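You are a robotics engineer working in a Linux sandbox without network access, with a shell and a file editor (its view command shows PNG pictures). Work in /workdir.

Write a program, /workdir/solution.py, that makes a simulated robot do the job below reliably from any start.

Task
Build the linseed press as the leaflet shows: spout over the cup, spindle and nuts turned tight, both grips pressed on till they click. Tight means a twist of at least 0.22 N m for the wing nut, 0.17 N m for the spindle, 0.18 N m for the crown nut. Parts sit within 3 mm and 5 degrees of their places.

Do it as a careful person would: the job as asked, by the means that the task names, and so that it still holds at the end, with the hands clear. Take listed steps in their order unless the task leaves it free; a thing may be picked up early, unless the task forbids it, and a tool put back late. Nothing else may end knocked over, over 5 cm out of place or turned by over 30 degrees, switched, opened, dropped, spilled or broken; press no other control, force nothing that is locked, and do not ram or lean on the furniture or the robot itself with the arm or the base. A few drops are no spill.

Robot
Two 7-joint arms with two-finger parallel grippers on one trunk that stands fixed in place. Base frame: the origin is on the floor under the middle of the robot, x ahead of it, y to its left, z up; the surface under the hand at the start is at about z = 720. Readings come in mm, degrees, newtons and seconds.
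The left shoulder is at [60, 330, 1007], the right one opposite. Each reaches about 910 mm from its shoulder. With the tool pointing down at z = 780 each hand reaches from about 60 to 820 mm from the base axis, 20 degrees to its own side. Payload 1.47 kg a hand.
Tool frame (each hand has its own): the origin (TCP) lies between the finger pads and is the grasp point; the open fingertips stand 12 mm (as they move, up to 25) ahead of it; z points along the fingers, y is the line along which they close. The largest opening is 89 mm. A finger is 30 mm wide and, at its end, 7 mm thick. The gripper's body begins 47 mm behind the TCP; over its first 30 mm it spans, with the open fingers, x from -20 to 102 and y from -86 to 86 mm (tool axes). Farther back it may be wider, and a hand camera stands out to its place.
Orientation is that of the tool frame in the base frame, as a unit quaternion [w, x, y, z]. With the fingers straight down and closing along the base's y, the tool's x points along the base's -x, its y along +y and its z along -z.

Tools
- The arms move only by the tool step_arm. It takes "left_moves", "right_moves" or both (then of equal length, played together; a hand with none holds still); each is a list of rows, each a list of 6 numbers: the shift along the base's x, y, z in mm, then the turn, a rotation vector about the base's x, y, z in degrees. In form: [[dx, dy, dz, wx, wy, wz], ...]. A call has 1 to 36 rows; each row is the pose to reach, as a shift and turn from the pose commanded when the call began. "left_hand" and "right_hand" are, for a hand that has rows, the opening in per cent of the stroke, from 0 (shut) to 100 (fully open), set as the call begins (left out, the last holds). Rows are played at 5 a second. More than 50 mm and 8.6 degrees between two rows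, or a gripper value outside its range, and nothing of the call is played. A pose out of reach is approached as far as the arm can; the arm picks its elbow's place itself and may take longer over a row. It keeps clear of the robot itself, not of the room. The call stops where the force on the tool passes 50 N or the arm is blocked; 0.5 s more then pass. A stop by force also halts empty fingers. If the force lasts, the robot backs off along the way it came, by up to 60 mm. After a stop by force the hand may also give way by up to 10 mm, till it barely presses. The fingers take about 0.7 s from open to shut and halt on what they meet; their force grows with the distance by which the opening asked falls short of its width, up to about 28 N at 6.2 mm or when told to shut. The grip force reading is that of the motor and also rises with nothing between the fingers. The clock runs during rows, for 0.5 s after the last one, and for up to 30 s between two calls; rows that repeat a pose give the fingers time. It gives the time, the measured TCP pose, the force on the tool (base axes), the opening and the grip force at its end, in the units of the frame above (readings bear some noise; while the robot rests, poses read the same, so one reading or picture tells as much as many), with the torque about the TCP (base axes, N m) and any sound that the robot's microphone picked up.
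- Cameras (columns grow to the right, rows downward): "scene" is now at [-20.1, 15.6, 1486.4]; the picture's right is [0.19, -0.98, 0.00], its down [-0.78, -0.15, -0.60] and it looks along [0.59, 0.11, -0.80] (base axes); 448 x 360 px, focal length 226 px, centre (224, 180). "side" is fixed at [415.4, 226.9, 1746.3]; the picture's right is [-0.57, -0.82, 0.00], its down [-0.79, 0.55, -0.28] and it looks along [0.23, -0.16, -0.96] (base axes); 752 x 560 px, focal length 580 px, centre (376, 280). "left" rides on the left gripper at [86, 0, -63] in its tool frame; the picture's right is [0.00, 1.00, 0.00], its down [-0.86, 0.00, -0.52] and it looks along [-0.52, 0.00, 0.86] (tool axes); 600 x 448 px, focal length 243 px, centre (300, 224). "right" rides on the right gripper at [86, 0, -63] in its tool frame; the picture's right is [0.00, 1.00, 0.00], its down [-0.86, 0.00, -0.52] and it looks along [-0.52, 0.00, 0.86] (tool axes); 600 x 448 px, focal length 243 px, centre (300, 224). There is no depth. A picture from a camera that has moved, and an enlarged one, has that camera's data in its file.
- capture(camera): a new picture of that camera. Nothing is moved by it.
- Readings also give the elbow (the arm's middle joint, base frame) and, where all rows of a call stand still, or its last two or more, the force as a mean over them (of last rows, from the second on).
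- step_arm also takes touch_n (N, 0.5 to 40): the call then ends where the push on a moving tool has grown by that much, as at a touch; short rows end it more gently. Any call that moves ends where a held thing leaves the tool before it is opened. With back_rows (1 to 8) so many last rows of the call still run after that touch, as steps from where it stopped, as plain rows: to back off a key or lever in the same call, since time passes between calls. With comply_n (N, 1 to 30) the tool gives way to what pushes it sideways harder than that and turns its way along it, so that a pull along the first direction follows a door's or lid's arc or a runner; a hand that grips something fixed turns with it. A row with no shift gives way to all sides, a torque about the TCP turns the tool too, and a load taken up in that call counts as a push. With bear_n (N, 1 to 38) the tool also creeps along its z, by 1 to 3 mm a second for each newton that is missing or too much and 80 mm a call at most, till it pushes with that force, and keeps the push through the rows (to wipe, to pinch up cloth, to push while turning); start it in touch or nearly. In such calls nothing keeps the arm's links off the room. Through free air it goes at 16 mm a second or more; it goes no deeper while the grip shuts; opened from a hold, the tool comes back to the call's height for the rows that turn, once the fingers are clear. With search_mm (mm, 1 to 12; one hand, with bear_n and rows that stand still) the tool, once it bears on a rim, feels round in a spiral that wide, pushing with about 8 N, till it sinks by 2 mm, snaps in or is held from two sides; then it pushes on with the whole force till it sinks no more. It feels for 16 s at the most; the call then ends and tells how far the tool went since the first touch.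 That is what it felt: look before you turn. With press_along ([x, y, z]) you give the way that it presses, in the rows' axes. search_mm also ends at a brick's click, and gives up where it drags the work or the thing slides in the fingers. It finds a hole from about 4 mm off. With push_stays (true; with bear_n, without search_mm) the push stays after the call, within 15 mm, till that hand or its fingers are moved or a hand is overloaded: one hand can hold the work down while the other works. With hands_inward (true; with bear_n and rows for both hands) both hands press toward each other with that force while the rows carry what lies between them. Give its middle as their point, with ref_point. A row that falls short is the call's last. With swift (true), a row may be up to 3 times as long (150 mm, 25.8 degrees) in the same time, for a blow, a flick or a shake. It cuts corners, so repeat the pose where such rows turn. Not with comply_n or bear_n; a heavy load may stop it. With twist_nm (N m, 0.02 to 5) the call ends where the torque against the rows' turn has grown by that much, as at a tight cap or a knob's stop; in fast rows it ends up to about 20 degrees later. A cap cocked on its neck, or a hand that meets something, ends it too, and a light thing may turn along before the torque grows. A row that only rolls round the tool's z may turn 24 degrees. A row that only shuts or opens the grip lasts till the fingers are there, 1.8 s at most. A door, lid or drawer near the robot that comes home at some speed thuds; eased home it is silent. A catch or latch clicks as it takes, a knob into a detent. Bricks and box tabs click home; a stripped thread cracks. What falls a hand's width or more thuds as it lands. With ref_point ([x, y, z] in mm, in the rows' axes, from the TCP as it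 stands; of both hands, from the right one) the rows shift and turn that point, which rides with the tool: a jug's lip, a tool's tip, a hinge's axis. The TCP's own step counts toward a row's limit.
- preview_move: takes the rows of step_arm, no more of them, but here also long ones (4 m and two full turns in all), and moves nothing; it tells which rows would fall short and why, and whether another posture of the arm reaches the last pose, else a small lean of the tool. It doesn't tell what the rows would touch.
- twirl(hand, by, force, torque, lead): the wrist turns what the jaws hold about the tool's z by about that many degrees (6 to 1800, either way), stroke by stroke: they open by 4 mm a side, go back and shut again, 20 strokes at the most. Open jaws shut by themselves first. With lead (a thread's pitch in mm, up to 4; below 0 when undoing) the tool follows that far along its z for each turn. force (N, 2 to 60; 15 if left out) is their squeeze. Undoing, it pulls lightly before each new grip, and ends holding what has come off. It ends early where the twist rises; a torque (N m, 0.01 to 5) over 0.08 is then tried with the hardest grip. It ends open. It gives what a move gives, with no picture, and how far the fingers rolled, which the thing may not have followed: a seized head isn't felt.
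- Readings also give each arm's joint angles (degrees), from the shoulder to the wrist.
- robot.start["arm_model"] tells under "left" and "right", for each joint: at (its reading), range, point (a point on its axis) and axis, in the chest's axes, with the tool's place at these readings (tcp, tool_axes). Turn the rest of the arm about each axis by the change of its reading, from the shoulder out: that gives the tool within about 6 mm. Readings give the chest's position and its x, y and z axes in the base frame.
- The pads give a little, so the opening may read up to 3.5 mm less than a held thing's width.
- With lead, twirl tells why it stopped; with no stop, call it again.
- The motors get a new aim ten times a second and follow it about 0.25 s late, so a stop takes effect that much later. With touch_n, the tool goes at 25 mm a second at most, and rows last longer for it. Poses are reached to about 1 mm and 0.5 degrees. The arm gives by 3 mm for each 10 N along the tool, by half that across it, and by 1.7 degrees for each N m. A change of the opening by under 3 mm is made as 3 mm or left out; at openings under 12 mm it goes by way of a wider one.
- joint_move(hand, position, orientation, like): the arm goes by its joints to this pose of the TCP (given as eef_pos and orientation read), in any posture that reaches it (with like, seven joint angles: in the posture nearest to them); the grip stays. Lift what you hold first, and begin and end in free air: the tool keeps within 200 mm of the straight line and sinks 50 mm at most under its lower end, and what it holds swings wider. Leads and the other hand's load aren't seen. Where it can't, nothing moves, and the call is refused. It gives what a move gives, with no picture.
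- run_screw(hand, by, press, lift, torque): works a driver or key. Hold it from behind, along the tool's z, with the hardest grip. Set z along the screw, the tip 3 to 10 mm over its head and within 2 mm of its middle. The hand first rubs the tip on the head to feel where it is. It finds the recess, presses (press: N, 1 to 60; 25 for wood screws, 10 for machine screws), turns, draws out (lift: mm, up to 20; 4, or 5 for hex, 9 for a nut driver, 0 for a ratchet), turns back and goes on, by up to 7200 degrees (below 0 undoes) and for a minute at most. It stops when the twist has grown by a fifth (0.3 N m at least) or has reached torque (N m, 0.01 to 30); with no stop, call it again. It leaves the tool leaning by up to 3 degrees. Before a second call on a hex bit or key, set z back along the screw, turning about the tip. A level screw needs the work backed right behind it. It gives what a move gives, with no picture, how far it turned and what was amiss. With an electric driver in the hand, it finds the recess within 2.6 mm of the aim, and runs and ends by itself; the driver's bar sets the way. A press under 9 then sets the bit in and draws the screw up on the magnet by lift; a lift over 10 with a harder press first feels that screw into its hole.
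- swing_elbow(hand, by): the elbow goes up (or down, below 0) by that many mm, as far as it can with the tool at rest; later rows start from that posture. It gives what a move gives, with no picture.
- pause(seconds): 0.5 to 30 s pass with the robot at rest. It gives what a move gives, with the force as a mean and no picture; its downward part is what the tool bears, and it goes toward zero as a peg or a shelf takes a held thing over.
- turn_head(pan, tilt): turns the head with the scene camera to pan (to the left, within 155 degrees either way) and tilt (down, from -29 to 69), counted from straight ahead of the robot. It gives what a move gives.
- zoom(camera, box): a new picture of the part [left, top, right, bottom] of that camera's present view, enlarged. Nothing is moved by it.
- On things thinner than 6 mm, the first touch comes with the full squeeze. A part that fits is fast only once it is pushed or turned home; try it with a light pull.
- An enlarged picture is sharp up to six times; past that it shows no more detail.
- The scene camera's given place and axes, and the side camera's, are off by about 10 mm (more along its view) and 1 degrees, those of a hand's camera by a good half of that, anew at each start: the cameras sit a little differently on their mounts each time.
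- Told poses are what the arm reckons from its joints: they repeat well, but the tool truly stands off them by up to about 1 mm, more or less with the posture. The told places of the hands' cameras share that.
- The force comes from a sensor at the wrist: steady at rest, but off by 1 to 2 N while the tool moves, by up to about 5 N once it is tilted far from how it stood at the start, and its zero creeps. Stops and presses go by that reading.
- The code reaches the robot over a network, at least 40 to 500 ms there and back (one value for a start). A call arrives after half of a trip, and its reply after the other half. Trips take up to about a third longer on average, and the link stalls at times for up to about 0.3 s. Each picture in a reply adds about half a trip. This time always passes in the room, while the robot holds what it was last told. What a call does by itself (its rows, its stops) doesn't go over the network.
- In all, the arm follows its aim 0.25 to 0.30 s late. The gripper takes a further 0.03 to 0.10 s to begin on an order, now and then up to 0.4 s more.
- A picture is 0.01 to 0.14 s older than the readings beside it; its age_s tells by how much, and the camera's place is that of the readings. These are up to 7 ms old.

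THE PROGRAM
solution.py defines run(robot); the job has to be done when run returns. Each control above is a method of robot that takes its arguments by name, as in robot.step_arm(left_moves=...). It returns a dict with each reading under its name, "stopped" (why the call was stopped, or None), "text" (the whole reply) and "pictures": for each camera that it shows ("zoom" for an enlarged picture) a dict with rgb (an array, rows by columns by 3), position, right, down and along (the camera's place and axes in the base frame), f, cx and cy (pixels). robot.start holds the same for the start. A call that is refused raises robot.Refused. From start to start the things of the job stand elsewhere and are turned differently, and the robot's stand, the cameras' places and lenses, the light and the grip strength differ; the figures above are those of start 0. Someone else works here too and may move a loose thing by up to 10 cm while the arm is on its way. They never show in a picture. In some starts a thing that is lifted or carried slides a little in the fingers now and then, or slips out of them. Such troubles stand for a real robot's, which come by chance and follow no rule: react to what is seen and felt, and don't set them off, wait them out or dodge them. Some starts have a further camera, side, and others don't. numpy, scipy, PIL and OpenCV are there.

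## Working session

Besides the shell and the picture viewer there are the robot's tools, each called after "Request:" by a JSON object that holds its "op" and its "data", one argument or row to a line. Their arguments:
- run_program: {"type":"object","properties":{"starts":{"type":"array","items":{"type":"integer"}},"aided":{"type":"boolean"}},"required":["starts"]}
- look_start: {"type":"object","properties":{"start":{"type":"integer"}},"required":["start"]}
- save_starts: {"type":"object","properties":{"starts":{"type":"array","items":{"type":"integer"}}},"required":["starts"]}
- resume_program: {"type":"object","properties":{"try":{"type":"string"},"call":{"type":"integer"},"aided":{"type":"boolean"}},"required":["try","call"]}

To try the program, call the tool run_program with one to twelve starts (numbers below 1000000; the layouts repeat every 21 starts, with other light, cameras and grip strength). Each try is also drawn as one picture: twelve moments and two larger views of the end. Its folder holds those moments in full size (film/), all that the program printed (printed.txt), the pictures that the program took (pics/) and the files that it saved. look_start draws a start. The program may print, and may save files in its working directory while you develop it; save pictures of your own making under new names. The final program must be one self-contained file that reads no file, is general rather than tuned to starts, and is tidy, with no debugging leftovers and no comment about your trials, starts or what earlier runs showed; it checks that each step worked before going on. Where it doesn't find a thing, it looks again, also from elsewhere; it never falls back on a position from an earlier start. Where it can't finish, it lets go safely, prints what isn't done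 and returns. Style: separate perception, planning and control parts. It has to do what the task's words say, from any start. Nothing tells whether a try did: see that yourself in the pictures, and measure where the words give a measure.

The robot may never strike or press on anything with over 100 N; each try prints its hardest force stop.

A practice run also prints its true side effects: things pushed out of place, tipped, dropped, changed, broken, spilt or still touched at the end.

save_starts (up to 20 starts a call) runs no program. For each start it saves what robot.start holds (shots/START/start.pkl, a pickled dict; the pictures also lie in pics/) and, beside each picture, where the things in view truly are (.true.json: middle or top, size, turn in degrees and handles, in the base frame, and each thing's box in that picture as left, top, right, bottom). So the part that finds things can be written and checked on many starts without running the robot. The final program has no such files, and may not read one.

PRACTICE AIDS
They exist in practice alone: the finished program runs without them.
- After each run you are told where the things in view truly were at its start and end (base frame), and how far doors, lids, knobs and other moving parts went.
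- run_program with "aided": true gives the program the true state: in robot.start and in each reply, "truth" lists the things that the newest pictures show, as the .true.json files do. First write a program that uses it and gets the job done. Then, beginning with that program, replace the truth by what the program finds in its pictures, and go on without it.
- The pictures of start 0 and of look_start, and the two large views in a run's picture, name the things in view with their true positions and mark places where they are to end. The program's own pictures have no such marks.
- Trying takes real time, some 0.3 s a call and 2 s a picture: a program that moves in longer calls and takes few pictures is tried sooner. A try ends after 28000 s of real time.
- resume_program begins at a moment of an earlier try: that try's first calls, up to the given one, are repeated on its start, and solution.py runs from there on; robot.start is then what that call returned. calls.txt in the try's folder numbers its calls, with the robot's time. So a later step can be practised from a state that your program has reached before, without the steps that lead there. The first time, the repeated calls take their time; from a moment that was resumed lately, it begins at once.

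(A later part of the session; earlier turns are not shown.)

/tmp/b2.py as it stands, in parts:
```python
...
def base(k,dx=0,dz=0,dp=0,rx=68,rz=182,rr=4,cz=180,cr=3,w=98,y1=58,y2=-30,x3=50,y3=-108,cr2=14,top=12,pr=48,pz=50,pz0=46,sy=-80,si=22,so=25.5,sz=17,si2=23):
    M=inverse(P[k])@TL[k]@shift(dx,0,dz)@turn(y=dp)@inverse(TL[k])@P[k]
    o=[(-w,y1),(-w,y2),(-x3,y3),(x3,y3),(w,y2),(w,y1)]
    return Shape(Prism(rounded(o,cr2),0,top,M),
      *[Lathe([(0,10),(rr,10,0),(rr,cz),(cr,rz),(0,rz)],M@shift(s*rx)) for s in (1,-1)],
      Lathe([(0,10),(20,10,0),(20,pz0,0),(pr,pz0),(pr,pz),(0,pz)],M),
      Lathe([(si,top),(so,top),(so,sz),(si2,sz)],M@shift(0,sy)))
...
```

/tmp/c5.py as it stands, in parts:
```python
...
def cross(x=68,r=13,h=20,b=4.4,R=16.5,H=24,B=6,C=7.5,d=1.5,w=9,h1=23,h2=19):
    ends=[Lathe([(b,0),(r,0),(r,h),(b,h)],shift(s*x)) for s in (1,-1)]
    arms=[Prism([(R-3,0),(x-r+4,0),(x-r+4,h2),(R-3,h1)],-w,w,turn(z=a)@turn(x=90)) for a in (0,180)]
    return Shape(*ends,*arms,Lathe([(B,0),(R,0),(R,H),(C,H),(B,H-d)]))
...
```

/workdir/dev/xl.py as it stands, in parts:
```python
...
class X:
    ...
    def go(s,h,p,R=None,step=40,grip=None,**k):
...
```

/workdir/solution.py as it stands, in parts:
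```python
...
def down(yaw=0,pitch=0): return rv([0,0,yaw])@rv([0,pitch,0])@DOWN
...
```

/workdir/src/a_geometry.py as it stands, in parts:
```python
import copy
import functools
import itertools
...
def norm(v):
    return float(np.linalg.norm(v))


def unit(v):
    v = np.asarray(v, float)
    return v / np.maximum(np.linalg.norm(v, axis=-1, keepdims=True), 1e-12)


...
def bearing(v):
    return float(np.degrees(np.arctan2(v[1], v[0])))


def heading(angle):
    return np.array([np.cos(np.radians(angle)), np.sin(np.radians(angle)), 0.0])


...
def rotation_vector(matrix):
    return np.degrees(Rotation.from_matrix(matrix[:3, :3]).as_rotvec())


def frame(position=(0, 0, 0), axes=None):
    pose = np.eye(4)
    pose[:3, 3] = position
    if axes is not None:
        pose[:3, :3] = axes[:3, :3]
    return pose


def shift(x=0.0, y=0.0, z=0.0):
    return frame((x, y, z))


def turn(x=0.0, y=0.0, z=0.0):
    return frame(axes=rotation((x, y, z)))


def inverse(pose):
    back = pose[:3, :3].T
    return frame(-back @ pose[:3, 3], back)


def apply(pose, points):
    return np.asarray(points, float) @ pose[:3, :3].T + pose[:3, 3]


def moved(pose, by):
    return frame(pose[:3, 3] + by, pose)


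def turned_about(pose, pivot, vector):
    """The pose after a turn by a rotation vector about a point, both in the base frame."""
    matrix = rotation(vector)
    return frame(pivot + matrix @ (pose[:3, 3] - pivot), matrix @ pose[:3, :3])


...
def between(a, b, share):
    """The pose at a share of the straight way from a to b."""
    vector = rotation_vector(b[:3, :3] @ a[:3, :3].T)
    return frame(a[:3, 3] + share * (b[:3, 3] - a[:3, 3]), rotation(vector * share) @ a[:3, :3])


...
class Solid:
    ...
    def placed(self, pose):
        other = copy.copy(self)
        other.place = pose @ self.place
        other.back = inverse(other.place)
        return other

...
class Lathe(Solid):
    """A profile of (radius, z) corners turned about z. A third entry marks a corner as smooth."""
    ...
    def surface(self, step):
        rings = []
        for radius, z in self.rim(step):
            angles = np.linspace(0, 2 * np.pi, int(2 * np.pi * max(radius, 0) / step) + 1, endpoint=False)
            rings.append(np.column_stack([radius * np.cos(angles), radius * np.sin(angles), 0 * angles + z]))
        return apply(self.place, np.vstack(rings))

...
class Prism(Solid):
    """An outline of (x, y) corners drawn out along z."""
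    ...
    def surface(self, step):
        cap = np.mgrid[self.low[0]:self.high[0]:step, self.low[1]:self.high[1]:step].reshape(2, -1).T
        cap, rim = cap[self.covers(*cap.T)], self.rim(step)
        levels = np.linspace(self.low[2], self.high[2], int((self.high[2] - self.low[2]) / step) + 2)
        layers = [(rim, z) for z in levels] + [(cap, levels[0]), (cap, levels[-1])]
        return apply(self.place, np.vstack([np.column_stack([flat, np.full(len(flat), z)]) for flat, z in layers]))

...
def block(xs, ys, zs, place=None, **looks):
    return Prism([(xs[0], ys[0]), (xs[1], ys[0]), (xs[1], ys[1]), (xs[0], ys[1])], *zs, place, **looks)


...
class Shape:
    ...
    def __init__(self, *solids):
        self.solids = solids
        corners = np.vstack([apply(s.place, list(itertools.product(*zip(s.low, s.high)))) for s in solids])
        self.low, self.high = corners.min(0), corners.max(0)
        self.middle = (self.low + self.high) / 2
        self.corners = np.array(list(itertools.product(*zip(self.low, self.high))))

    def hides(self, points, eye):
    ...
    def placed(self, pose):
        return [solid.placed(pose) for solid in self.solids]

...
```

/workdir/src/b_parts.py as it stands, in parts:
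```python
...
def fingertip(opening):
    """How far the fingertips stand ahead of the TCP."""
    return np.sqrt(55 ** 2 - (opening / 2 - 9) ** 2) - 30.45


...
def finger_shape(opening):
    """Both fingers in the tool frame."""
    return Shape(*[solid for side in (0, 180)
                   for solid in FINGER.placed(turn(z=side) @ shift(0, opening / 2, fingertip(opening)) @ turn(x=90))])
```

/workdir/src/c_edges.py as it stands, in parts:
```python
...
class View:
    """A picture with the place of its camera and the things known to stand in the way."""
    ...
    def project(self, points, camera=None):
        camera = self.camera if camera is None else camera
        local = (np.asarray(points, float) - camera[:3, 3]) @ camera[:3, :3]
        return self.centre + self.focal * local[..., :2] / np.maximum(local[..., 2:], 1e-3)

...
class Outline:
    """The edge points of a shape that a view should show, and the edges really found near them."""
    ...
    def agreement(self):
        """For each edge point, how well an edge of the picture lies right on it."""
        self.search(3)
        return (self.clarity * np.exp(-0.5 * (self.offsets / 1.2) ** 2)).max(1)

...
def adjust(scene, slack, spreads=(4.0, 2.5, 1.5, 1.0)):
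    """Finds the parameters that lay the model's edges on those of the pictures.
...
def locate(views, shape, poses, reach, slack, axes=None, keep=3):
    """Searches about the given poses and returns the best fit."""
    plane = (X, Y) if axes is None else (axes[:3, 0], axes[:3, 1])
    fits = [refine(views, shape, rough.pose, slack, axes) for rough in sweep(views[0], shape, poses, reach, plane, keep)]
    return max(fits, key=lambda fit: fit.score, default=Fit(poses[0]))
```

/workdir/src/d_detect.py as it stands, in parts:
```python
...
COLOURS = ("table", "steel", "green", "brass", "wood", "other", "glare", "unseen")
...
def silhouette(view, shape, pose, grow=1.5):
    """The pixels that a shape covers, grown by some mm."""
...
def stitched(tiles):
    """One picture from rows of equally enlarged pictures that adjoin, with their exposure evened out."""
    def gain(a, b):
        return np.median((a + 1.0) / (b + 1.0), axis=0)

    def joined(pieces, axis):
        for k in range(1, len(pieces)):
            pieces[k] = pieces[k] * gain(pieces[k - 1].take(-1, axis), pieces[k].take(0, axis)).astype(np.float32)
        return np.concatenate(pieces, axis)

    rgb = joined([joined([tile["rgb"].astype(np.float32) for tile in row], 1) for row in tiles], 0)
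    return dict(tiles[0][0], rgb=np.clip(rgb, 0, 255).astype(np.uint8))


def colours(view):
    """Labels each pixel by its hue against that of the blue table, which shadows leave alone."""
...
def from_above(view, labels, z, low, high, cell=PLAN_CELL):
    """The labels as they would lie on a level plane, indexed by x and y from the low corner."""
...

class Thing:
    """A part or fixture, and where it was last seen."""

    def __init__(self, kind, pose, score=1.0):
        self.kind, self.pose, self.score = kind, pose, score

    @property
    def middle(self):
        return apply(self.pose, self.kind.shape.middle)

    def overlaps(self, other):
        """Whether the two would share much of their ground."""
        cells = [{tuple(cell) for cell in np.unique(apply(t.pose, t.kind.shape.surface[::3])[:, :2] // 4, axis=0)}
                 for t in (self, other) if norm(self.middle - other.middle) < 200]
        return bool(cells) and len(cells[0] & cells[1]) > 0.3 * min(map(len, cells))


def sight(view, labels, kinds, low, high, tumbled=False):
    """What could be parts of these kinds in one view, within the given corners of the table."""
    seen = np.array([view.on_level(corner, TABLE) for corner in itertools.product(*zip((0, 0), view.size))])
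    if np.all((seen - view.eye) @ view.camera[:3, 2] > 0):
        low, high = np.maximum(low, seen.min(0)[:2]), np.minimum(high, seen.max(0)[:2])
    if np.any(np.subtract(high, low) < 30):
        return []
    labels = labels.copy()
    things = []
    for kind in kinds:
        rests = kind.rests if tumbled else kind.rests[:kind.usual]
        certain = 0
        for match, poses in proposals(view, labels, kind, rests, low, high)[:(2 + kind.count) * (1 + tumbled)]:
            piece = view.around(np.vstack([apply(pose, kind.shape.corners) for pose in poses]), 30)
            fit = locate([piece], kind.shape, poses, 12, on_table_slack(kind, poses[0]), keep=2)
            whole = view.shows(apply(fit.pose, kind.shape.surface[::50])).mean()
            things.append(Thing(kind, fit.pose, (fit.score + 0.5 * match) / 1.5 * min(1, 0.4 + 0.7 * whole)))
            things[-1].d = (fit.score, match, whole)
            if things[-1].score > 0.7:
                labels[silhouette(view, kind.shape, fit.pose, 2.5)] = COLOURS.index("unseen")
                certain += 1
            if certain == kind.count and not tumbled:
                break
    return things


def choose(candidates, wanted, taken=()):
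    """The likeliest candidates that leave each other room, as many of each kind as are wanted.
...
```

```bash
cd /workdir && python3 - <<'E'
import re
s=open('src/d_detect.py').read()
s=s.replace("            things[-1].d = (fit.score, match, whole)\n","")
old=s[s.index("class Thing:"):s.index("def sight(")]
new='''class Thing:
    """A part or fixture, and where it was last seen."""

    def __init__(self, kind, pose, score=1.0):
        self.kind, self.pose, self.score = kind, pose, score

    @property
    def middle(self):
        return apply(self.pose, self.kind.shape.middle)

    @property
    def points(self):
        return apply(self.pose, self.kind.shape.surface)

    def overlaps(self, other):
        """Whether the two would share much of their ground."""
        if norm((self.middle - other.middle)[:2]) > self.kind.shape.radius + other.kind.shape.radius:
            return False
        mine, theirs = (np.unique((thing.points[::3, :2] // 4) @ (4096, 1)) for thing in (self, other))
        return len(np.intersect1d(mine, theirs)) > 0.3 * min(len(mine), len(theirs))


'''
s=s.replace(old,new)
open('src/d_detect.py','w').write(s)
s=open('src/a_geometry.py').read()
s=s.replace("""        self.middle = (self.low + self.high) / 2
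""","""        self.middle = (self.low + self.high) / 2
        self.radius = norm(self.high - self.low) / 2
""")
s=s.replace('''def apply(pose, points):''','''def thinned(points, spacing):
    """One point from each cube of that size."""
    return points[np.unique((points // spacing) @ (1.0, 4096.0, 4096.0 ** 2), return_index=True)[1]]


def apply(pose, points):''')
open('src/a_geometry.py','w').write(s)
E
cat > src/e_eyes.py <<'E'


# =============================================================================
# Perception: the hand cameras, and the map of what stands on the table
# =============================================================================

MAP_LOW, MAP_HIGH = np.array([120.0, -840.0]), np.array([1200.0, 840.0])
FINE, COARSE = 1.5, 6.0  # mm, the cells of the height maps
TALLEST = 330.0  # mm over the table, taken for what no picture shows the top of


class Eye:
    """The camera on one hand."""

    def __init__(self, robot, arm):
        self.robot, self.arm = robot, arm
        self.mount = CAMERA_MOUNT
        self.lens = View(robot.start["pictures"][arm.side], CAMERA_MOUNT)

    def enlarged(self, box):
        return self.robot.zoom(camera=self.arm.side, box=[int(v) for v in box])["pictures"]["zoom"]

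    def box_round(self, points):
        """The box in the whole picture that shows these points of the tool frame best."""
        pixels = np.clip(self.lens.project(points, self.mount), 0, self.lens.size)
        size = self.lens.size * np.clip((np.ptp(pixels, axis=0) / self.lens.size).max(), 1 / 6, 1)
        low = np.clip((pixels.min(0) + pixels.max(0) - size) / 2, 0, self.lens.size - size)
        return [*low, *(low + size)]

    def view(self, picture, blockers):
        tool = self.arm.pose
        return View(picture, tool @ self.mount, [(finger_shape(self.arm.width), tool), *blockers])

    def whole(self, blockers=()):
        return self.view(self.robot.capture(camera=self.arm.side)["pictures"][self.arm.side], blockers)

    def wide(self, blockers=()):
        """A sharp view of the part of the picture that lies ahead of the fingers."""
        tiles = [[self.enlarged((u, v, u + 200, v + 149)) for u in (100, 300)] for v in (10, 159)]
        return self.view(stitched(tiles), blockers)

    def close_up(self, points, margin, blockers=()):
        """An enlarged view of some points and of all within the margin round them."""
        local = apply(inverse(self.arm.pose), points)
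        around = np.vstack([local + margin * way for axis in self.mount[:3, :2].T for way in (axis, -axis)])
        return self.view(self.enlarged(self.box_round(around)), blockers)

    def calibrate(self):
        """Finds how the camera sits on the hand from pictures of the fingers. Tells how well they fit."""
        slack = (4, 4, 4, 1, 1, 1)
        self.mount = CAMERA_MOUNT
        self.arm.open_to(11)
        shots = [(View(self.enlarged((170, 215, 430, 409)), CAMERA_MOUNT), finger_shape(self.arm.width))]
        depths = [frame(depth * CAMERA_MOUNT[:3, 2]) for depth in range(-9, 10, 3)]
        rough = locate([shots[0][0]], shots[0][1], depths, 18, slack, CAMERA_MOUNT, keep=4).pose
        self.mount = inverse(rough) @ CAMERA_MOUNT
        for width, sides in ((11, (0,)), (49, (-1, 1)), (STROKE, (-1, 1))):
            self.arm.open_to(width)
            for side in sides:
                ends = itertools.product((-22, 22), side * width / 2 + np.array([-22, 22]), fingertip(width) + np.array([-34, 8]))
                shots.append((View(self.enlarged(self.box_round(list(ends))), CAMERA_MOUNT), finger_shape(self.arm.width)))

        def hand(values):
            return moved(turned_about(rough, np.zeros(3), values[3:]), values[:3])

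        values, score, _ = adjust(lambda values: [(view, CAMERA_MOUNT, shape, hand(values)) for view, shape in shots],
                                  slack, (10, 7, 5, 3, 2, 1.5, 1))
        self.mount = inverse(hand(values)) @ CAMERA_MOUNT
        return score


def unknown_heights(views, things):
    """A coarse height map of whatever hides the table in all views and is none of the things."""
    free = []
    for view in views:
        labels = colours(view)
        count, patches, facts, _ = cv2.connectedComponentsWithStats((labels == COLOURS.index("table")).astype(np.uint8))
        seen = (patches > 0) & (facts[patches, cv2.CC_STAT_AREA] > 0.004 * labels.size)
        for thing in things:
            seen |= silhouette(view, thing.kind.shape, thing.pose, 4)
        free.append(seen.astype(np.uint8))

    def carved(height):
        return np.any([from_above(view, seen, TABLE + height, MAP_LOW + COARSE / 2, MAP_HIGH + COARSE / 2, COARSE) == 1
                       for view, seen in zip(views, free)], axis=0)

    ground = carved(0)
    beyond_front_edge = np.maximum.accumulate(ground, axis=0) | (np.arange(len(ground)) * COARSE + MAP_LOW[0] > 330)[:, None]
    solid = cv2.morphologyEx((~ground & beyond_front_edge).astype(np.uint8), cv2.MORPH_OPEN, np.ones((2, 2))) > 0
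    heights = np.full(solid.shape, TABLE, np.float32)
    for height in np.arange(10, TALLEST + 1, 10):
        heights[solid] = TABLE + height
        solid &= ~carved(height)
    return heights


class Terrain:
    """How high things stand over each spot of the table."""

    def __init__(self, unknown, clouds):
        ratio = round(COARSE / FINE)
        self.fine = np.repeat(np.repeat(unknown, ratio, 0), ratio, 1)
        for points in clouds:
            np.maximum.at(self.fine, self.cells(points, FINE), points[:, 2].astype(np.float32))
        self.coarse = self.fine.reshape(len(unknown), ratio, -1, ratio).max(axis=(1, 3))
        self.padded = {}

    @staticmethod
    def cells(points, cell):
        last = np.round((MAP_HIGH - MAP_LOW) / cell).astype(int) - 1
        return tuple(np.clip(((points[..., k] - MAP_LOW[k]) / cell).astype(int), 0, last[k]) for k in (0, 1))

    def room(self, points, margin):
        """How far each point could sink before a ball of that radius round it meets something."""
        cell, heights = (FINE, self.fine) if margin < 9 else (COARSE, self.coarse)
        if margin not in self.padded:
            discs = [(2 * round(margin * across / cell) + 1, margin * up) for across, up in ((1, 0.5), (0.8, 0.85), (0.45, 1))]
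            self.padded[margin] = np.max([cv2.dilate(heights, cv2.getStructuringElement(cv2.MORPH_ELLIPSE, (size, size))) + up
                                          for size, up in discs], axis=0)
        return points[..., 2] - self.padded[margin][self.cells(points, cell)]

    def clear(self, poses, points, margin):
        """For each pose, whether all these points of its frame keep the margin."""
        poses = np.asarray(poses, np.float32)
        answers = [self.room(points @ some[:, :3, :3].transpose(0, 2, 1) + some[:, None, :3, 3], margin).min(1) > 0
                   for some in np.split(poses, range(400, len(poses), 400))]
        return np.concatenate(answers)
E
cat > src/f_planning.py <<'E'


# =============================================================================
# Planning: postures of the arms and free ways for them
# =============================================================================

DOWN = turn(y=180)
FINGER_MARGINS = (1.5, 4.0)  # mm: the least that will do, and what is comfortable
BODY_MARGINS = (4.0, 8.0)
TRAVEL_MARGIN = 22.0
LINK_RADIUS = 56.0


class Chain:
    """The joints of one arm."""

    FREE = [0, 1, 3, 4, 5]  # the upper arm's roll stays at zero, which keeps the elbow up
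    ROLL_LIMIT = 166.0

    def __init__(self, start, side):
        model = start["arm_model"][side]
        chest = frame(start["chest position"], np.array(start["chest axes"]).T)
        self.zero, self.limits = np.array(model["at"]), np.array(model["range"])
        self.points = apply(chest, model["point"])
        self.axes = unit(np.array(model["axis"]) @ chest[:3, :3].T)
        self.tool = chest @ frame(model["tcp"], np.array(model["tool_axes"]).T)
        self.shoulder = self.points[0]
        self.longest = norm(self.points[3] - self.points[1]) + norm(self.points[5] - self.points[3])
        self.twists = np.zeros((7, 4, 4))
        for twist, point, axis in zip(self.twists, self.points, self.axes):
            twist[:3, :3] = np.cross(np.eye(3), axis)
            twist[:3, 3] = np.cross(point, axis)

    def forward(self, angles):
        """The tool poses for rows of joint angles, and a point and the axis of each joint."""
        turns = np.radians(angles - self.zero)[..., None, None]
        steps = np.eye(4) + np.sin(turns) * self.twists + (1 - np.cos(turns)) * (self.twists @ self.twists)
        for k in range(1, 7):
            steps[:, k] = steps[:, k - 1] @ steps[:, k]
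        points, axes = (np.einsum("njab,jb->nja", steps[..., :3, :3], v) for v in (self.points, self.axes))
        return steps[:, 6] @ self.tool, points + steps[..., :3, 3], axes

    def solve(self, poses):
        """Joint angles for each pose, and a cost that is infinite where it is out of reach."""
        poses = np.asarray(poses)
        aims, which = np.unique(np.round(np.column_stack([poses[:, :3, 3], 200 * poses[:, :3, 2]])), axis=0, return_inverse=True)
        outward = aims[:, :3] - self.shoulder
        angles = np.tile([0.0, 0, 0, 90, 0, 80, 0], (len(aims), 1))
        angles[:, 0] = np.degrees(np.arctan2(outward[:, 1], outward[:, 0])) * self.axes[0, 2]
        error, busy = np.zeros((len(aims), 6)), np.arange(len(aims))
        for _ in range(30):
            tools, points, axes = self.forward(angles[busy])
            error[busy] = aims[busy] - np.column_stack([tools[:, :3, 3], 200 * tools[:, :3, 2]])
            slope = np.concatenate([np.cross(axes, tools[:, None, :3, 3] - points),
                                    np.cross(axes, 200 * tools[:, None, :3, 2])], axis=2)[:, self.FREE]
            step = np.degrees(np.linalg.solve(slope @ slope.transpose(0, 2, 1) + 30 * np.eye(5), slope @ error[busy, :, None]))[..., 0]
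            largest = np.abs(step).max(1)
            angles[np.ix_(busy, self.FREE)] += step / np.maximum(largest / 18, 1)[:, None]
            angles[:, 3] = np.minimum(angles[:, 3], 152)
            busy = busy[largest > 0.1]
            if not len(busy):
                break
        tools, points, axes = (values[which] for values in self.forward(angles))
        angles, missed = angles[which], np.linalg.norm(error, axis=1)[which]
        sine = np.einsum("na,na->n", np.cross(tools[:, :3, 0], poses[:, :3, 0]), axes[:, 6])
        angles[:, 6] = np.degrees(np.arctan2(sine, np.einsum("na,na->n", tools[:, :3, 0], poses[:, :3, 0])))
        spare = self.longest - np.linalg.norm(points[:, 5] - self.shoulder, axis=1)
        cost = (0.012 * np.abs(angles[:, 6]) + 0.02 * np.abs(angles[:, 4])
                + 0.15 * np.maximum(25 - spare, 0) + 0.15 * np.maximum(15 - np.abs(angles[:, 5]), 0))
        within = np.all((angles > self.limits[:, 0] + 6) & (angles < self.limits[:, 1] - 6), axis=1)
        across = -poses[:, 1, 3] * np.sign(self.shoulder[1])
        good = within & (missed < 2) & (spare > 6) & (np.abs(angles[:, 6]) < self.ROLL_LIMIT) & (across < 260)
        return angles, np.where(good, cost, np.inf)

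    def links_clear(self, angles, terrain, margin=0.0):
        """For each posture, whether the forearm and the wrist stay off everything."""
        points = self.forward(angles)[1]
        spine = np.concatenate([np.linspace(points[:, 3], points[:, 5], 8, axis=1), points[:, 6:]], axis=1)
        return terrain.room(spine, LINK_RADIUS + margin).min(1) > 0


def cloud(solids, spacing):
    return thinned(np.vstack([solid.surface(spacing / 2) for solid in solids]), spacing).astype(np.float32)


HAND_BODY = cloud([
    Prism([(-24, -47), (-37, -95), (-37, -160), (37, -160), (37, -95), (24, -47)], -50, 50, turn(x=90)),
    block((-58, -35), (-20, 20), (-120, -80)),
    Prism([(75, -58), (103, -58), (103, -90), (35, -130), (35, -110), (75, -85)], -13, 13, turn(x=90)),
    Lathe([(0, -260), (40, -260), (40, -160), (0, -160)]),
], 8)
FINGER_CLOUD = cloud([solid.placed(turn(x=90)) for solid in FINGER.solids[:3]], 3)


@functools.cache
def hand_clouds(*openings):
    """Points on the fingers at these openings, and on all the rest of the hand, in the tool frame."""
    fingers, knuckles = [], []
    for opening in openings:
        inner, tip = opening / 2, fingertip(opening)
        outer = min(inner + 52, 87)
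        fingers.append(FINGER_CLOUD + np.float32([0, inner, tip]))
        knuckles.append(cloud([
            block((-14, 14), (inner + 3, inner + 20), (tip - 62, tip - 38)),
            Prism([(inner + 7, tip - 40), (inner + 33, tip - 54), (outer, tip - 60 - 0.15 * opening), (outer, tip - 92),
                   (45, -115), (inner, tip - 60)], -8, 8, turn(z=90) @ turn(x=90))], 7))
    fingers, knuckles = (np.vstack([*half, *[points * np.float32([1, -1, 1]) for points in half]]) for half in (fingers, knuckles))
    return fingers, np.vstack([thinned(knuckles, 7), HAND_BODY])


def hand_clear(poses, openings, terrain, level=0):
    """For each tool pose, whether the hand is off everything, barely (level 0) or comfortably (level 1)."""
    fingers, body = hand_clouds(*(round(opening) for opening in openings))
    clear = terrain.clear(poses, body, BODY_MARGINS[level])
    clear[clear] = terrain.clear(poses[clear], fingers, FINGER_MARGINS[level])
    return clear


def find_route(chain, start, goal, terrain, opening, load):
    """Two poses, over the start and over the goal, between which the joints can swing freely.

    load holds points on what the hand carries, in the tool frame. Gives the poses and their joint angles, or None.
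    """
    points = thinned(np.vstack([*hand_clouds(round(opening)), load]), 12).astype(np.float32)

    def roomy(poses, angles):
        return terrain.clear(poses, points, TRAVEL_MARGIN) & chain.links_clear(angles, terrain, TRAVEL_MARGIN / 2)

    def over(end, level):
        inward = -heading(bearing(end[:3, 3] - chain.shoulder))
        poses = np.array([moved(end, max(level - end[2, 3], 0) * Z + back * inward) for back in (0, 25, 50, 80, 120, 170, 230)])
        angles, costs = chain.solve(poses)
        if abs(chain.solve([end])[0][0, 6]) > chain.ROLL_LIMIT and end is start:
            costs[0] = 0
        for k in np.flatnonzero(np.isfinite(costs) & roomy(poses, angles)):
            way = np.array([between(end, poses[k], share) for share in np.linspace(0.1, 1, 10)])
            if k == 0 or terrain.clear(way, points, BODY_MARGINS[0]).all():
                return poses[k], angles[k]
        return None

    for level in np.arange(min(start[2, 3], goal[2, 3]), TABLE + 460, 30):
        ends = over(start, level), over(goal, level)
        if all(ends):
            angles = np.linspace(ends[0][1], ends[1][1], int(np.abs(ends[1][1] - ends[0][1]).max() / 1.5) + 10)
            if roomy(chain.forward(angles)[0], angles).all():
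                return ends
    return None
E
cat > src/g_grasps.py <<'E'


# =============================================================================
# Planning: grasps that suit a part both where it lies and where it is to go
# =============================================================================

TILTS = (0, 10, 20, 30, 45, 60, 75, 90)  # of the fingers against the part's axis
PICK_GAPS = (8.0, 3.5)  # mm between each finger and the part on the way in
RELEASE_GAP = 3.0


class Grasp:
    """A tool pose in a part's frame."""

    def __init__(self, pose, width, cost):
        self.pose, self.width, self.cost = pose, width, cost

    def opening(self, gap):
        return min(self.width + 2 * gap, STROKE)


def fits_in_hand(points, width):
    """Whether a part with these points in the tool frame touches the pads only."""
    x, y, z = np.abs(points[:, 0]), np.abs(points[:, 1]), points[:, 2]
    on_fingers = (x < 18) & (z < fingertip(width) + 1) & (y > width / 2 + 0.3)
    on_palm = (x < 105) & (y < 55) & (z < -42)
    return not np.any(on_fingers | on_palm)


@functools.cache
def grasps(kind, hold, tilt):
    """The ways to close the pads on a hold with the fingers tilted that far."""
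    tip, (bottom, top) = fingertip(hold.width), hold.span
    line = np.column_stack([np.zeros((40, 2)), np.linspace(bottom, top, 40)])
    points = thinned(kind.shape.surface, 2.5)
    found = []
    for signed in {tilt, -tilt}:
        axes = turn(y=signed) @ DOWN
        ends = apply(axes, [(x, 0, z) for x in (-11.6, 11.6) for z in (tip - 4.2, tip - 36)])
        ahead = -np.sign(signed) or 1
        for lowest, beyond in itertools.product(np.arange(bottom - 8, top - 2.9, 2), (9, 12, 15.8, 22) if tilt else (15.8,)):
            pose = moved(axes, (ahead * (beyond - 4.2 - (ahead * ends[:, 0]).max()), 0, lowest + 4.2 - ends[:, 2].min()))
            x, _, z = apply(inverse(pose), line).T
            on_pad = (np.abs(x) < PAD_HALF - 1.5) & (z < tip - PAD_SETBACK) & (z > tip - PAD_LENGTH)
            length = on_pad.mean() * (top - bottom)
            if length < min(3.5, 0.5 * (top - bottom)):
                continue
            depth = tip - z[on_pad].mean()
            cost = (hold.cost + 4 * (1 - min(length / min(top - bottom, 18), 1)) + 0.08 * abs(x[on_pad].mean())
                    + 0.4 * max(6 - depth, 0) + 0.03 * depth)
            for angle in hold.turns if kind.period else (0,):
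                grasp = Grasp(shift(hold.x) @ turn(z=angle) @ pose, hold.width, cost)
                if fits_in_hand(apply(inverse(grasp.pose), points), hold.width):
                    found.append(grasp)
    return found


def alike(kind, pose):
    """All poses in which the part is the same as in this one."""
    return [pose @ turn(z=angle) for angle in range(0, 360, kind.period or 15)]


class Site:
    """One end of a transfer: poses that the part may have, and the rise over them at which the hand looks.

    steepest limits the lean of the tool there; short is how far over the pose the part may be let go.
    """

    def __init__(self, poses, rise, costs=0.0, steepest=91.0, short=0.0, lean_cost=0.08):
        self.poses, self.rise, self.steepest, self.short, self.lean_cost = np.array(poses), rise, steepest, short, lean_cost
        self.costs = np.broadcast_to(costs, len(self.poses))

    def rate(self, chain, candidates, terrain, gaps):
        """For each grasp: the least cost here, the part's pose for it, and the gap of the open fingers."""
        tools = self.poses[None] @ np.array([grasp.pose for grasp in candidates])[:, None]
        tools[..., 2, 3] += self.short
        leans = np.degrees(np.arccos(np.clip(-tools[..., 2, 2], -1, 1)))
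        costs = np.where((leans <= self.steepest) & (np.abs(tools[..., 2, 1]) < 0.15), self.lean_cost * leans + self.costs, np.inf)
        fingers = FINGER_CLOUD[::9] + np.float32([0, candidates[0].width / 2, fingertip(candidates[0].width)])
        left = np.isfinite(costs)
        costs[left] += np.where(terrain.clear(tools[left], fingers, FINGER_MARGINS[0]), 0, np.inf)
        for rise in (self.rise, 0):
            left = np.isfinite(costs)
            if left.any():
                angles, strain = chain.solve(tools[left] + rise * np.outer(np.eye(4)[2], np.eye(4)[3]))
                costs[left] += np.where(chain.links_clear(angles, terrain), strain / 2, np.inf)
        extra, chosen = np.full(costs.shape, np.inf), np.zeros(costs.shape)
        left = np.isfinite(costs)
        for k, (gap, level) in enumerate([(gaps[-1], 0), (gaps[-1], 1), (gaps[0], 1)]):
            left[left] = hand_clear(tools[left], (candidates[0].width, candidates[0].opening(gap)), terrain, level)
            if k == 0:
                extra[left], chosen[left] = 2.5, gap
                usable = left.copy()
            else:
                extra[left] = 1.0 if k == 1 else 0.0
                chosen[left] = gap
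        costs += extra
        best = costs.argmin(1)
        rows = np.arange(len(candidates))
        return costs[rows, best], self.poses[best], chosen[rows, best]
E
```

```text
(no output)
```

```bash
cd /workdir && python3 - <<'E'
s=open('src/g_grasps.py').read()
s=s[:s.index("class Site:")]+'''class Site:
    """One end of a transfer: the poses that the part may have there, and the rise from which the hand comes down.

    steepest limits the lean of the tool; short is how far over its pose the part may be let go.
    """

    def __init__(self, poses, rise, gaps, costs=0.0, steepest=91.0, short=0.0):
        self.poses, self.rise, self.gaps, self.steepest, self.short = np.array(poses), rise, gaps, steepest, short
        self.costs = np.broadcast_to(costs, len(self.poses))

    def rate(self, chain, candidates, terrain, budgets):
        """For each grasp: its least cost here, the part's pose for that, and how far the fingers may open."""
        tools = self.poses[None] @ np.array([grasp.pose for grasp in candidates])[:, None]
        tools[..., 2, 3] += self.short
        leans = np.degrees(np.arccos(np.clip(-tools[..., 2, 2], -1, 1)))
        costs = self.costs + LEAN_COST * leans
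        costs[(leans > self.steepest) | (np.abs(tools[..., 2, 1]) > 0.15) | (costs > budgets[:, None])] = np.inf
        width, narrow, wide = candidates[0].width, candidates[0].opening(self.gaps[-1]), candidates[0].opening(self.gaps[0])

        def add(rating):
            left = costs < budgets[:, None]
            costs[~left] = np.inf
            if left.any():
                costs[left] += rating(tools[left])

        def reach(poses):
            angles, strain = chain.solve(poses)
            return np.where(chain.links_clear(angles, terrain), strain / 2, np.inf)

        def crowding(poses):
            rating = np.where(hand_clear(poses, (width, narrow), terrain), 2.5, np.inf)
            rating[rating == 2.5] -= 1.5 * hand_clear(poses[rating == 2.5], (width, narrow), terrain, 1)
            rating[rating == 1.0] -= hand_clear(poses[rating == 1.0], (width, wide), terrain, 1)
            return rating

        finger = FINGER_CLOUD[::9] + np.float32([0, width / 2, fingertip(width)])
        add(lambda poses: np.where(terrain.clear(poses, finger, FINGER_MARGINS[0]), 0, np.inf))
        add(reach)
        add(lambda poses: reach(shift(z=self.rise) @ poses))
        add(crowding)
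        rows, best = np.arange(len(candidates)), costs.argmin(1)
        roomy = np.isfinite(costs[rows, best])
        roomy[roomy] = hand_clear(tools[rows, best][roomy], (width, wide), terrain)
        return costs[rows, best], self.poses[best], np.where(roomy, wide, narrow)


Transfer = collections.namedtuple("Transfer", "cost side grasp source pick_opening target release_opening")


def plan_transfer(kind, source, target, terrain, chains, budget=60.0, hand_costs=None):
    """The cheapest way for one hand to take the part from one site to the other, or None."""
    best = None
    for tilt, hold, side in itertools.product(TILTS, kind.holds, chains):
        candidates = grasps(kind, hold, tilt)
        costs = np.array([grasp.cost for grasp in candidates]) + (hand_costs or {}).get(side, 0)
        ends = []
        for site in (source, target):
            keep = np.flatnonzero(costs < budget)
            candidates, costs, ends = [candidates[k] for k in keep], costs[keep], [values[keep] for values in ends]
            if candidates:
                more, *end = site.rate(chains[side], candidates, terrain, budget - costs)
                costs, ends = costs + more, ends + end
        if candidates and costs.min() < budget:
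            k = costs.argmin()
            budget = costs[k]
            best = Transfer(budget, side, candidates[k], *(values[k] for values in ends))
    return best
'''
s=s.replace("RELEASE_GAP = 3.0\n","RELEASE_GAPS = (6.0, 3.0)\nLEAN_COST = 0.07  # per degree that the tool leans\n")
open('src/g_grasps.py','w').write(s)
s=open('src/a_geometry.py').read()
s=s.replace("import copy\n","import collections\nimport copy\n")
open('src/a_geometry.py','w').write(s)
E
cat > src/h_arms.py <<'E'


# =============================================================================
# Control: the arms
# =============================================================================

class Trouble(Exception):
    """A step did not go as planned; the job looks again and tries anew."""


class Slipped(Trouble):
    """The part has left the fingers."""


class Link:
    """The robot, with the newest readings that it sent."""

    def __init__(self, robot):
        self.robot, self.readings = robot, robot.start

    def call(self, control, **arguments):
        try:
            self.readings = getattr(self.robot, control)(**arguments)
        except self.robot.Refused as refusal:
            raise Trouble(f"{control} was refused: {refusal}") from refusal
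        return self.readings


class Arm:
    """One arm with its hand and camera."""

    def __init__(self, link, side):
        self.link, self.side = link, side
        self.chain = Chain(link.robot.start, side)
        self.eye = Eye(link.robot, self)

    def reading(self, name):
        return np.array(self.link.readings[f"{self.side}_{name}"], float)

    @property
    def pose(self):
        return frame(self.reading("eef_pos"), Rotation.from_quat(np.roll(self.reading("orientation"), -1)).as_matrix())

    @property
    def width(self):
        return float(self.reading("gripper_width"))

    @property
    def force(self):
        return self.reading("contact_force")

    def play(self, rows, opening=None, **options):
        """Plays rows of shifts and turns. Tells why they were stopped, or None."""
        options[f"{self.side}_moves"] = np.round(rows, 3).tolist()
        if opening is not None:
            options[f"{self.side}_hand"] = float(np.clip(100 * opening / STROKE, 0, 100))
        return self.link.call("step_arm", **options)["stopped"]

    def move(self, goal, stride=35.0, **options):
        """Goes straight to a pose, by at most stride in each row."""
        while True:
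            way = np.append(goal[:3, 3] - self.pose[:3, 3], rotation_vector(goal @ inverse(self.pose)))
            count = int(max(norm(way[:3]) / stride, norm(way[3:]) / 7.5)) + 1
            stopped = self.play(np.outer(np.arange(1, count + 1) / count, way)[:36], **options)
            if stopped or count <= 36:
                return stopped

    def rise(self, height, stride=25.0, **options):
        return self.move(moved(self.pose, height * Z), stride, **options)

    def open_to(self, opening):
        return self.play(np.zeros((2, 6)), opening)

    def swing(self, goal, angles, splits=2):
        """Goes by the joints, in two halves where the whole way is refused."""
        quaternion = np.roll(Rotation.from_matrix(goal[:3, :3]).as_quat(), 1)
        try:
            return self.link.call("joint_move", hand=self.side, position=goal[:3, 3].tolist(),
                                  orientation=quaternion.tolist(), like=angles.tolist())["stopped"]
        except Trouble:
            if not splits:
                raise
        half = (self.reading("joint angles") + angles) / 2
        return (self.swing(self.chain.forward(half[None])[0][0], half, splits - 1)
                or self.swing(goal, angles, splits - 1))

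    def swing_to(self, goal):
        return self.swing(goal, self.chain.solve([goal])[0][0])
E
cat > src/i_scene.py <<'E'


# =============================================================================
# Perception: what is known of the table, kept up to date
# =============================================================================

BENCH_LOW, BENCH_HIGH = np.array([200.0, -620.0]), np.array([1020.0, 620.0])


class Scene:
    """The base with the parts built onto it, the things that lie about, and the unknown rest."""

    def __init__(self):
        self.base = None
        self.built = []
        self.loose = []
        self.unknown = np.full(np.round((MAP_HIGH - MAP_LOW) / COARSE).astype(int), TABLE, np.float32)

    @property
    def things(self):
        return [self.base] * bool(self.base) + self.built + self.loose

    def terrain(self, without=None):
        return Terrain(self.unknown, [thing.points for thing in self.things if thing is not without])

    def blockers(self, *without):
        return [(thing.kind.shape, thing.pose) for thing in self.things if thing not in without]

    def missing(self):
        """How many things of each kind are not accounted for."""
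        counts = {kind: kind.count - sum(thing.kind is kind for thing in self.things) for kind in KINDS}
        return {kind: count for kind, count in counts.items() if count > 0}

    def move_base(self, pose):
        change = pose @ inverse(self.base.pose)
        for thing in (self.base, *self.built):
            thing.pose = change @ thing.pose

    def take_stock(self, views, tumbled=False):
        """Adds the missing things that these views show."""
        wanted = self.missing()
        candidates = []
        for view in views:
            view.blockers += self.blockers()
            candidates += sight(view, colours(view), list(wanted), BENCH_LOW, BENCH_HIGH, tumbled)
        for thing in choose(candidates, wanted, self.things):
            if thing.kind is BASE:
                self.base = thing
            else:
                self.loose.append(thing)
            if thing.kind is RACK:
                self.loose += [Thing(PILLAR, thing.pose @ shift(x, 0, RACK_TOP)) for x in (-RACK_PEG_X, RACK_PEG_X)]
E
cat > dev/hooks.py <<'E'


# ---------------- development hooks (not part of the final program) ----------------
import pickle, time, os, json, traceback, sys
np.set_printoptions(precision=2, suppress=True, linewidth=220)
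_log = open("log.txt", "w", buffering=1)
CALLS = [0]
def LOG(*a):
    print(f"[{CALLS[0]}]", *a, file=_log)
class Spy:
    def __init__(s, robot, start=None):
        s._r = robot; s.start = start or robot.start; s.Refused = robot.Refused; s.truth = None; s.side = 'left'
    def __getattr__(s, name):
        f = getattr(s._r, name)
        def g(**k):
            CALLS[0] += 1
            try: r = f(**k)
            except s.Refused as e:
                LOG(name, 'REFUSED', e); raise
            if r.get('truth'): s.truth = r['truth']
            if 't' in r and name not in ('zoom', 'capture'):
                h = k.get('hand') or ('left' if 'left_moves' in k else 'right' if 'right_moves' in k else s.side); s.side = h
                kk = {a: b for a, b in k.items() if not a.endswith('_moves') and a not in ('orientation', 'like', 'hand')}
                rows = k.get(h + '_moves')
                extra = [l for l in r['text'].split('\n') if not re.match(r'(t:|left_|right_|chest|head pan|truth)', l)]
                LOG(f"{r['t']:.1f}", name, h[0], f"{len(rows)}x{np.array(rows[-1])}" if rows else '', {a: (np.round(b, 1).tolist() if not isinstance(b, (str, bool)) else b) for a, b in kk.items()} or '',
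                    '->', r[h + '_eef_pos'], 'F', r[h + '_contact_force'], 'M', r[h + '_moment'], 'w', r[h + '_gripper_width'],
                    'q', np.round(r[h + '_joint angles']).astype(int).tolist() if name == 'joint_move' or r['stopped'] else '', 'STOP ' + r['stopped'] if r['stopped'] else '', ' | '.join(extra)[:400])
            return r
        return g
def DRAW(view, items, label='', gamma=.7):
    im = np.ascontiguousarray((255 * (view.rgb[..., ::-1] / 255.) ** gamma).astype(np.uint8))
    for shape, pose in items:
        o = Outline(view, shape, pose)
        if not len(o): continue
        for p, s in zip(o.pixels, o.agreement()):
            cv2.circle(im, tuple(np.round(p * 8).astype(int)), 7, (0, 255, 0) if s > .5 else (0, 0, 255), -1, cv2.LINE_AA, 3)
    cv2.putText(im, f"{CALLS[0]} {label}", (5, 18), 0, .55, (0, 255, 255), 2)
    os.makedirs('dbg', exist_ok=True)
    cv2.imwrite(f"dbg/{CALLS[0]:04d}_{label.split(':')[0].replace(' ', '_')}.jpg", im, [cv2.IMWRITE_JPEG_QUALITY, 88])
KIND = {k.name: k for k in KINDS}
def dump_scene(sc):
    return dict(base=sc.base.pose if sc.base else None, built=[(t.kind.name, t.pose) for t in sc.built], loose=[(t.kind.name, t.pose, t.score) for t in sc.loose], unknown=sc.unknown)
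def load_scene(d):
    sc = Scene(); sc.base = Thing(BASE, d['base']); sc.built = [Thing(KIND[n], p) for n, p in d['built']]
    sc.loose = [Thing(KIND[n], p, s) for n, p, s in d['loose']]; sc.unknown = d['unknown']; return sc
E
cat > dev/e5.py <<'E'

def station(x, y, bearing_=0.0):
    axes = turn(z=180 + bearing_) @ DOWN @ turn(y=18)
    return frame(np.array([x, y, 1170.0]) - axes[:3, :3] @ CAMERA_MOUNT[:3, 3], axes)

def run(robot):
    robot = Spy(robot)
    link = Link(robot); arms = {s: Arm(link, s) for s in ('left', 'right')}
    for a in arms.values(): a.rise(max(1080 - a.pose[2, 3], 0))
    views = []; wholes = []; cal = {}
    for x in (750, 440):
        for a, y in zip(arms.values(), (240, -240)):
            a.swing_to(station(x, y))
            if x == 750:
                t = time.process_time(); cal[a.side] = round(a.eye.calibrate(), 2); LOG('calib', cal, time.process_time() - t, a.eye.mount[:3, 3])
            views.append(a.eye.wide()); wholes.append(a.eye.whole())
    sc = Scene(); t = time.process_time(); sc.take_stock(views); t1 = time.process_time()
    sc.unknown = unknown_heights(wholes, sc.things)
    print(cal, {k.name: n for k, n in sc.missing().items()}, round(t1 - t, 1), round(time.process_time() - t1, 1), 'min score %.2f' % min(t.score for t in sc.things))
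    pickle.dump(dict(scene=dump_scene(sc), start={k: v for k, v in robot.start.items()},
                     views=[(dict(rgb=v.rgb, f=v.focal, cx=v.centre[0] + .5, cy=v.centre[1] + .5), v.camera, v.blockers[0][1]) for v in views + wholes]), open('survey.pkl', 'wb'))
E
cat src/*.py dev/hooks.py dev/e5.py > solution.py && python3 -c "
import time;t=time.time()
exec(open('solution.py').read());print(time.time()-t,len(HAND_BODY),len(FINGER_CLOUD),[len(c) for c in hand_clouds(42,58)])
s=pickle.load(open('shots/0/start.pkl','rb'))
for h,sg in (('left',1),('right',-1)):
  c=Chain(s,h); print(c.longest); print(c.solve([station(750,240*sg),station(440,240*sg)]))
  t=time.time(); P=np.array([frame((x,200*sg,760),turn(z=180+a)@DOWN@turn(y=-p)) for x in range(300,950,20) for a in range(0,360,30) for p in (0,30,60)]); q,cost=c.solve(P); print(len(P),time.time()-t,np.isfinite(cost).mean())
  F=c.forward(q)[0]; ok=np.isfinite(cost); print(np.abs(F-P)[ok].max(0))
"; rm -f log.txt
```

```text
0.36262941360473633 1474 493 [1972, 2120]
648.7407605944688
(array([[  9.08,  17.07,   0.  ,  81.79,  -3.13,  63.32,  10.02],
       [ 19.66, -43.52,   0.  , 139.54,  -6.5 ,  67.04,  21.28]]), array([0.18, 0.39]))
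1188 0.07109332084655762 0.569023569023569
[[0.   0.   0.   0.67]
 [0.   0.   0.   0.3 ]
 [0.   0.   0.   0.37]
 [0.   0.   0.   0.  ]]
648.6541137489453
(array([[  9.06,  17.02,   0.  ,  81.86,  -3.14,  63.29,  10.06],
       [ 19.69, -43.56,   0.  , 139.57,  -6.52,  67.04,  21.37]]), array([0.18, 0.39]))
1188 0.07078981399536133 0.5698653198653199
[[0.   0.   0.   0.54]
 [0.   0.   0.   0.23]
 [0.   0.   0.   0.29]
 [0.   0.   0.   0.  ]]
```

```bash
cd /workdir && sed -i 's/angles\[:, 3\] = np.minimum(angles\[:, 3\], 152)/angles[:, 3] = np.maximum(angles[:, 3], self.STRAIGHT)/; s/^    ROLL_LIMIT = 166.0/    ROLL_LIMIT = 166.0\n    STRAIGHT = 28.0  # the elbow'"'"'s angle when the arm is all but stretched/' src/f_planning.py && cat src/*.py dev/hooks.py dev/e5.py > solution.py && python3 -c "
exec(open('solution.py').read())
s=pickle.load(open('shots/0/start.pkl','rb'))
c=Chain(s,'left')
for j4 in (10,20,23,26,30,40,50):
  p=c.forward(np.array([[0,0,0,j4,0,80,0.]]))[1][0]; print(j4,c.longest-norm(p[5]-p[0]))
for z in (735,800,900,950,1040):
  for p in (0,10,20,30,45,60,75,90):
    P=np.array([frame((60+r,330,z),turn(z=180)@DOWN@turn(y=p)) for r in range(300,1000,5)]); q,cost=c.solve(P); ok=np.flatnonzero(np.isfinite(cost)); print((p,300+5*int(ok.min()),300+5*int(ok.max()),int(q[ok.max(),5])) if len(ok) else None,end=' ')
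  print()
"; rm -f log.txt
```

```text
10 4.096504238929924
20 0.212173914023424
23 0.0023928515313400567
26 0.2342010417723941
30 1.2298705734077657
40 7.14168913011963
50 17.90168847373559
(0, 300, 715, 66) (10, 300, 755, 54) (20, 310, 790, 41) (30, 325, 820, 28) (45, 305, 850, 9) (60, 425, 855, -10) (75, 540, 835, -31) (90, 630, 785, -53) 
(0, 300, 715, 72) (10, 300, 760, 61) (20, 325, 795, 48) (30, 355, 830, 36) (45, 370, 865, 17) (60, 385, 875, -4) (75, 520, 860, -26) (90, 625, 820, -48) 
(0, 300, 700, 81) (10, 300, 745, 69) (20, 300, 790, 58) (30, 340, 825, 44) (45, 395, 870, 25) (60, 410, 890, 4) (75, 435, 890, -15) (90, 585, 860, -38) 
(0, 300, 685, 84) (10, 300, 735, 74) (20, 300, 780, 63) (30, 305, 820, 50) (45, 385, 865, 29) (60, 420, 890, 7) (75, 410, 895, -12) (90, 545, 875, -32) 
(0, 300, 650, 93) (10, 300, 700, 82) (20, 300, 750, 71) (30, 300, 795, 57) (45, 300, 850, 37) (60, 390, 885, 16) (75, 425, 900, -2) (90, 410, 885, -25) 
```

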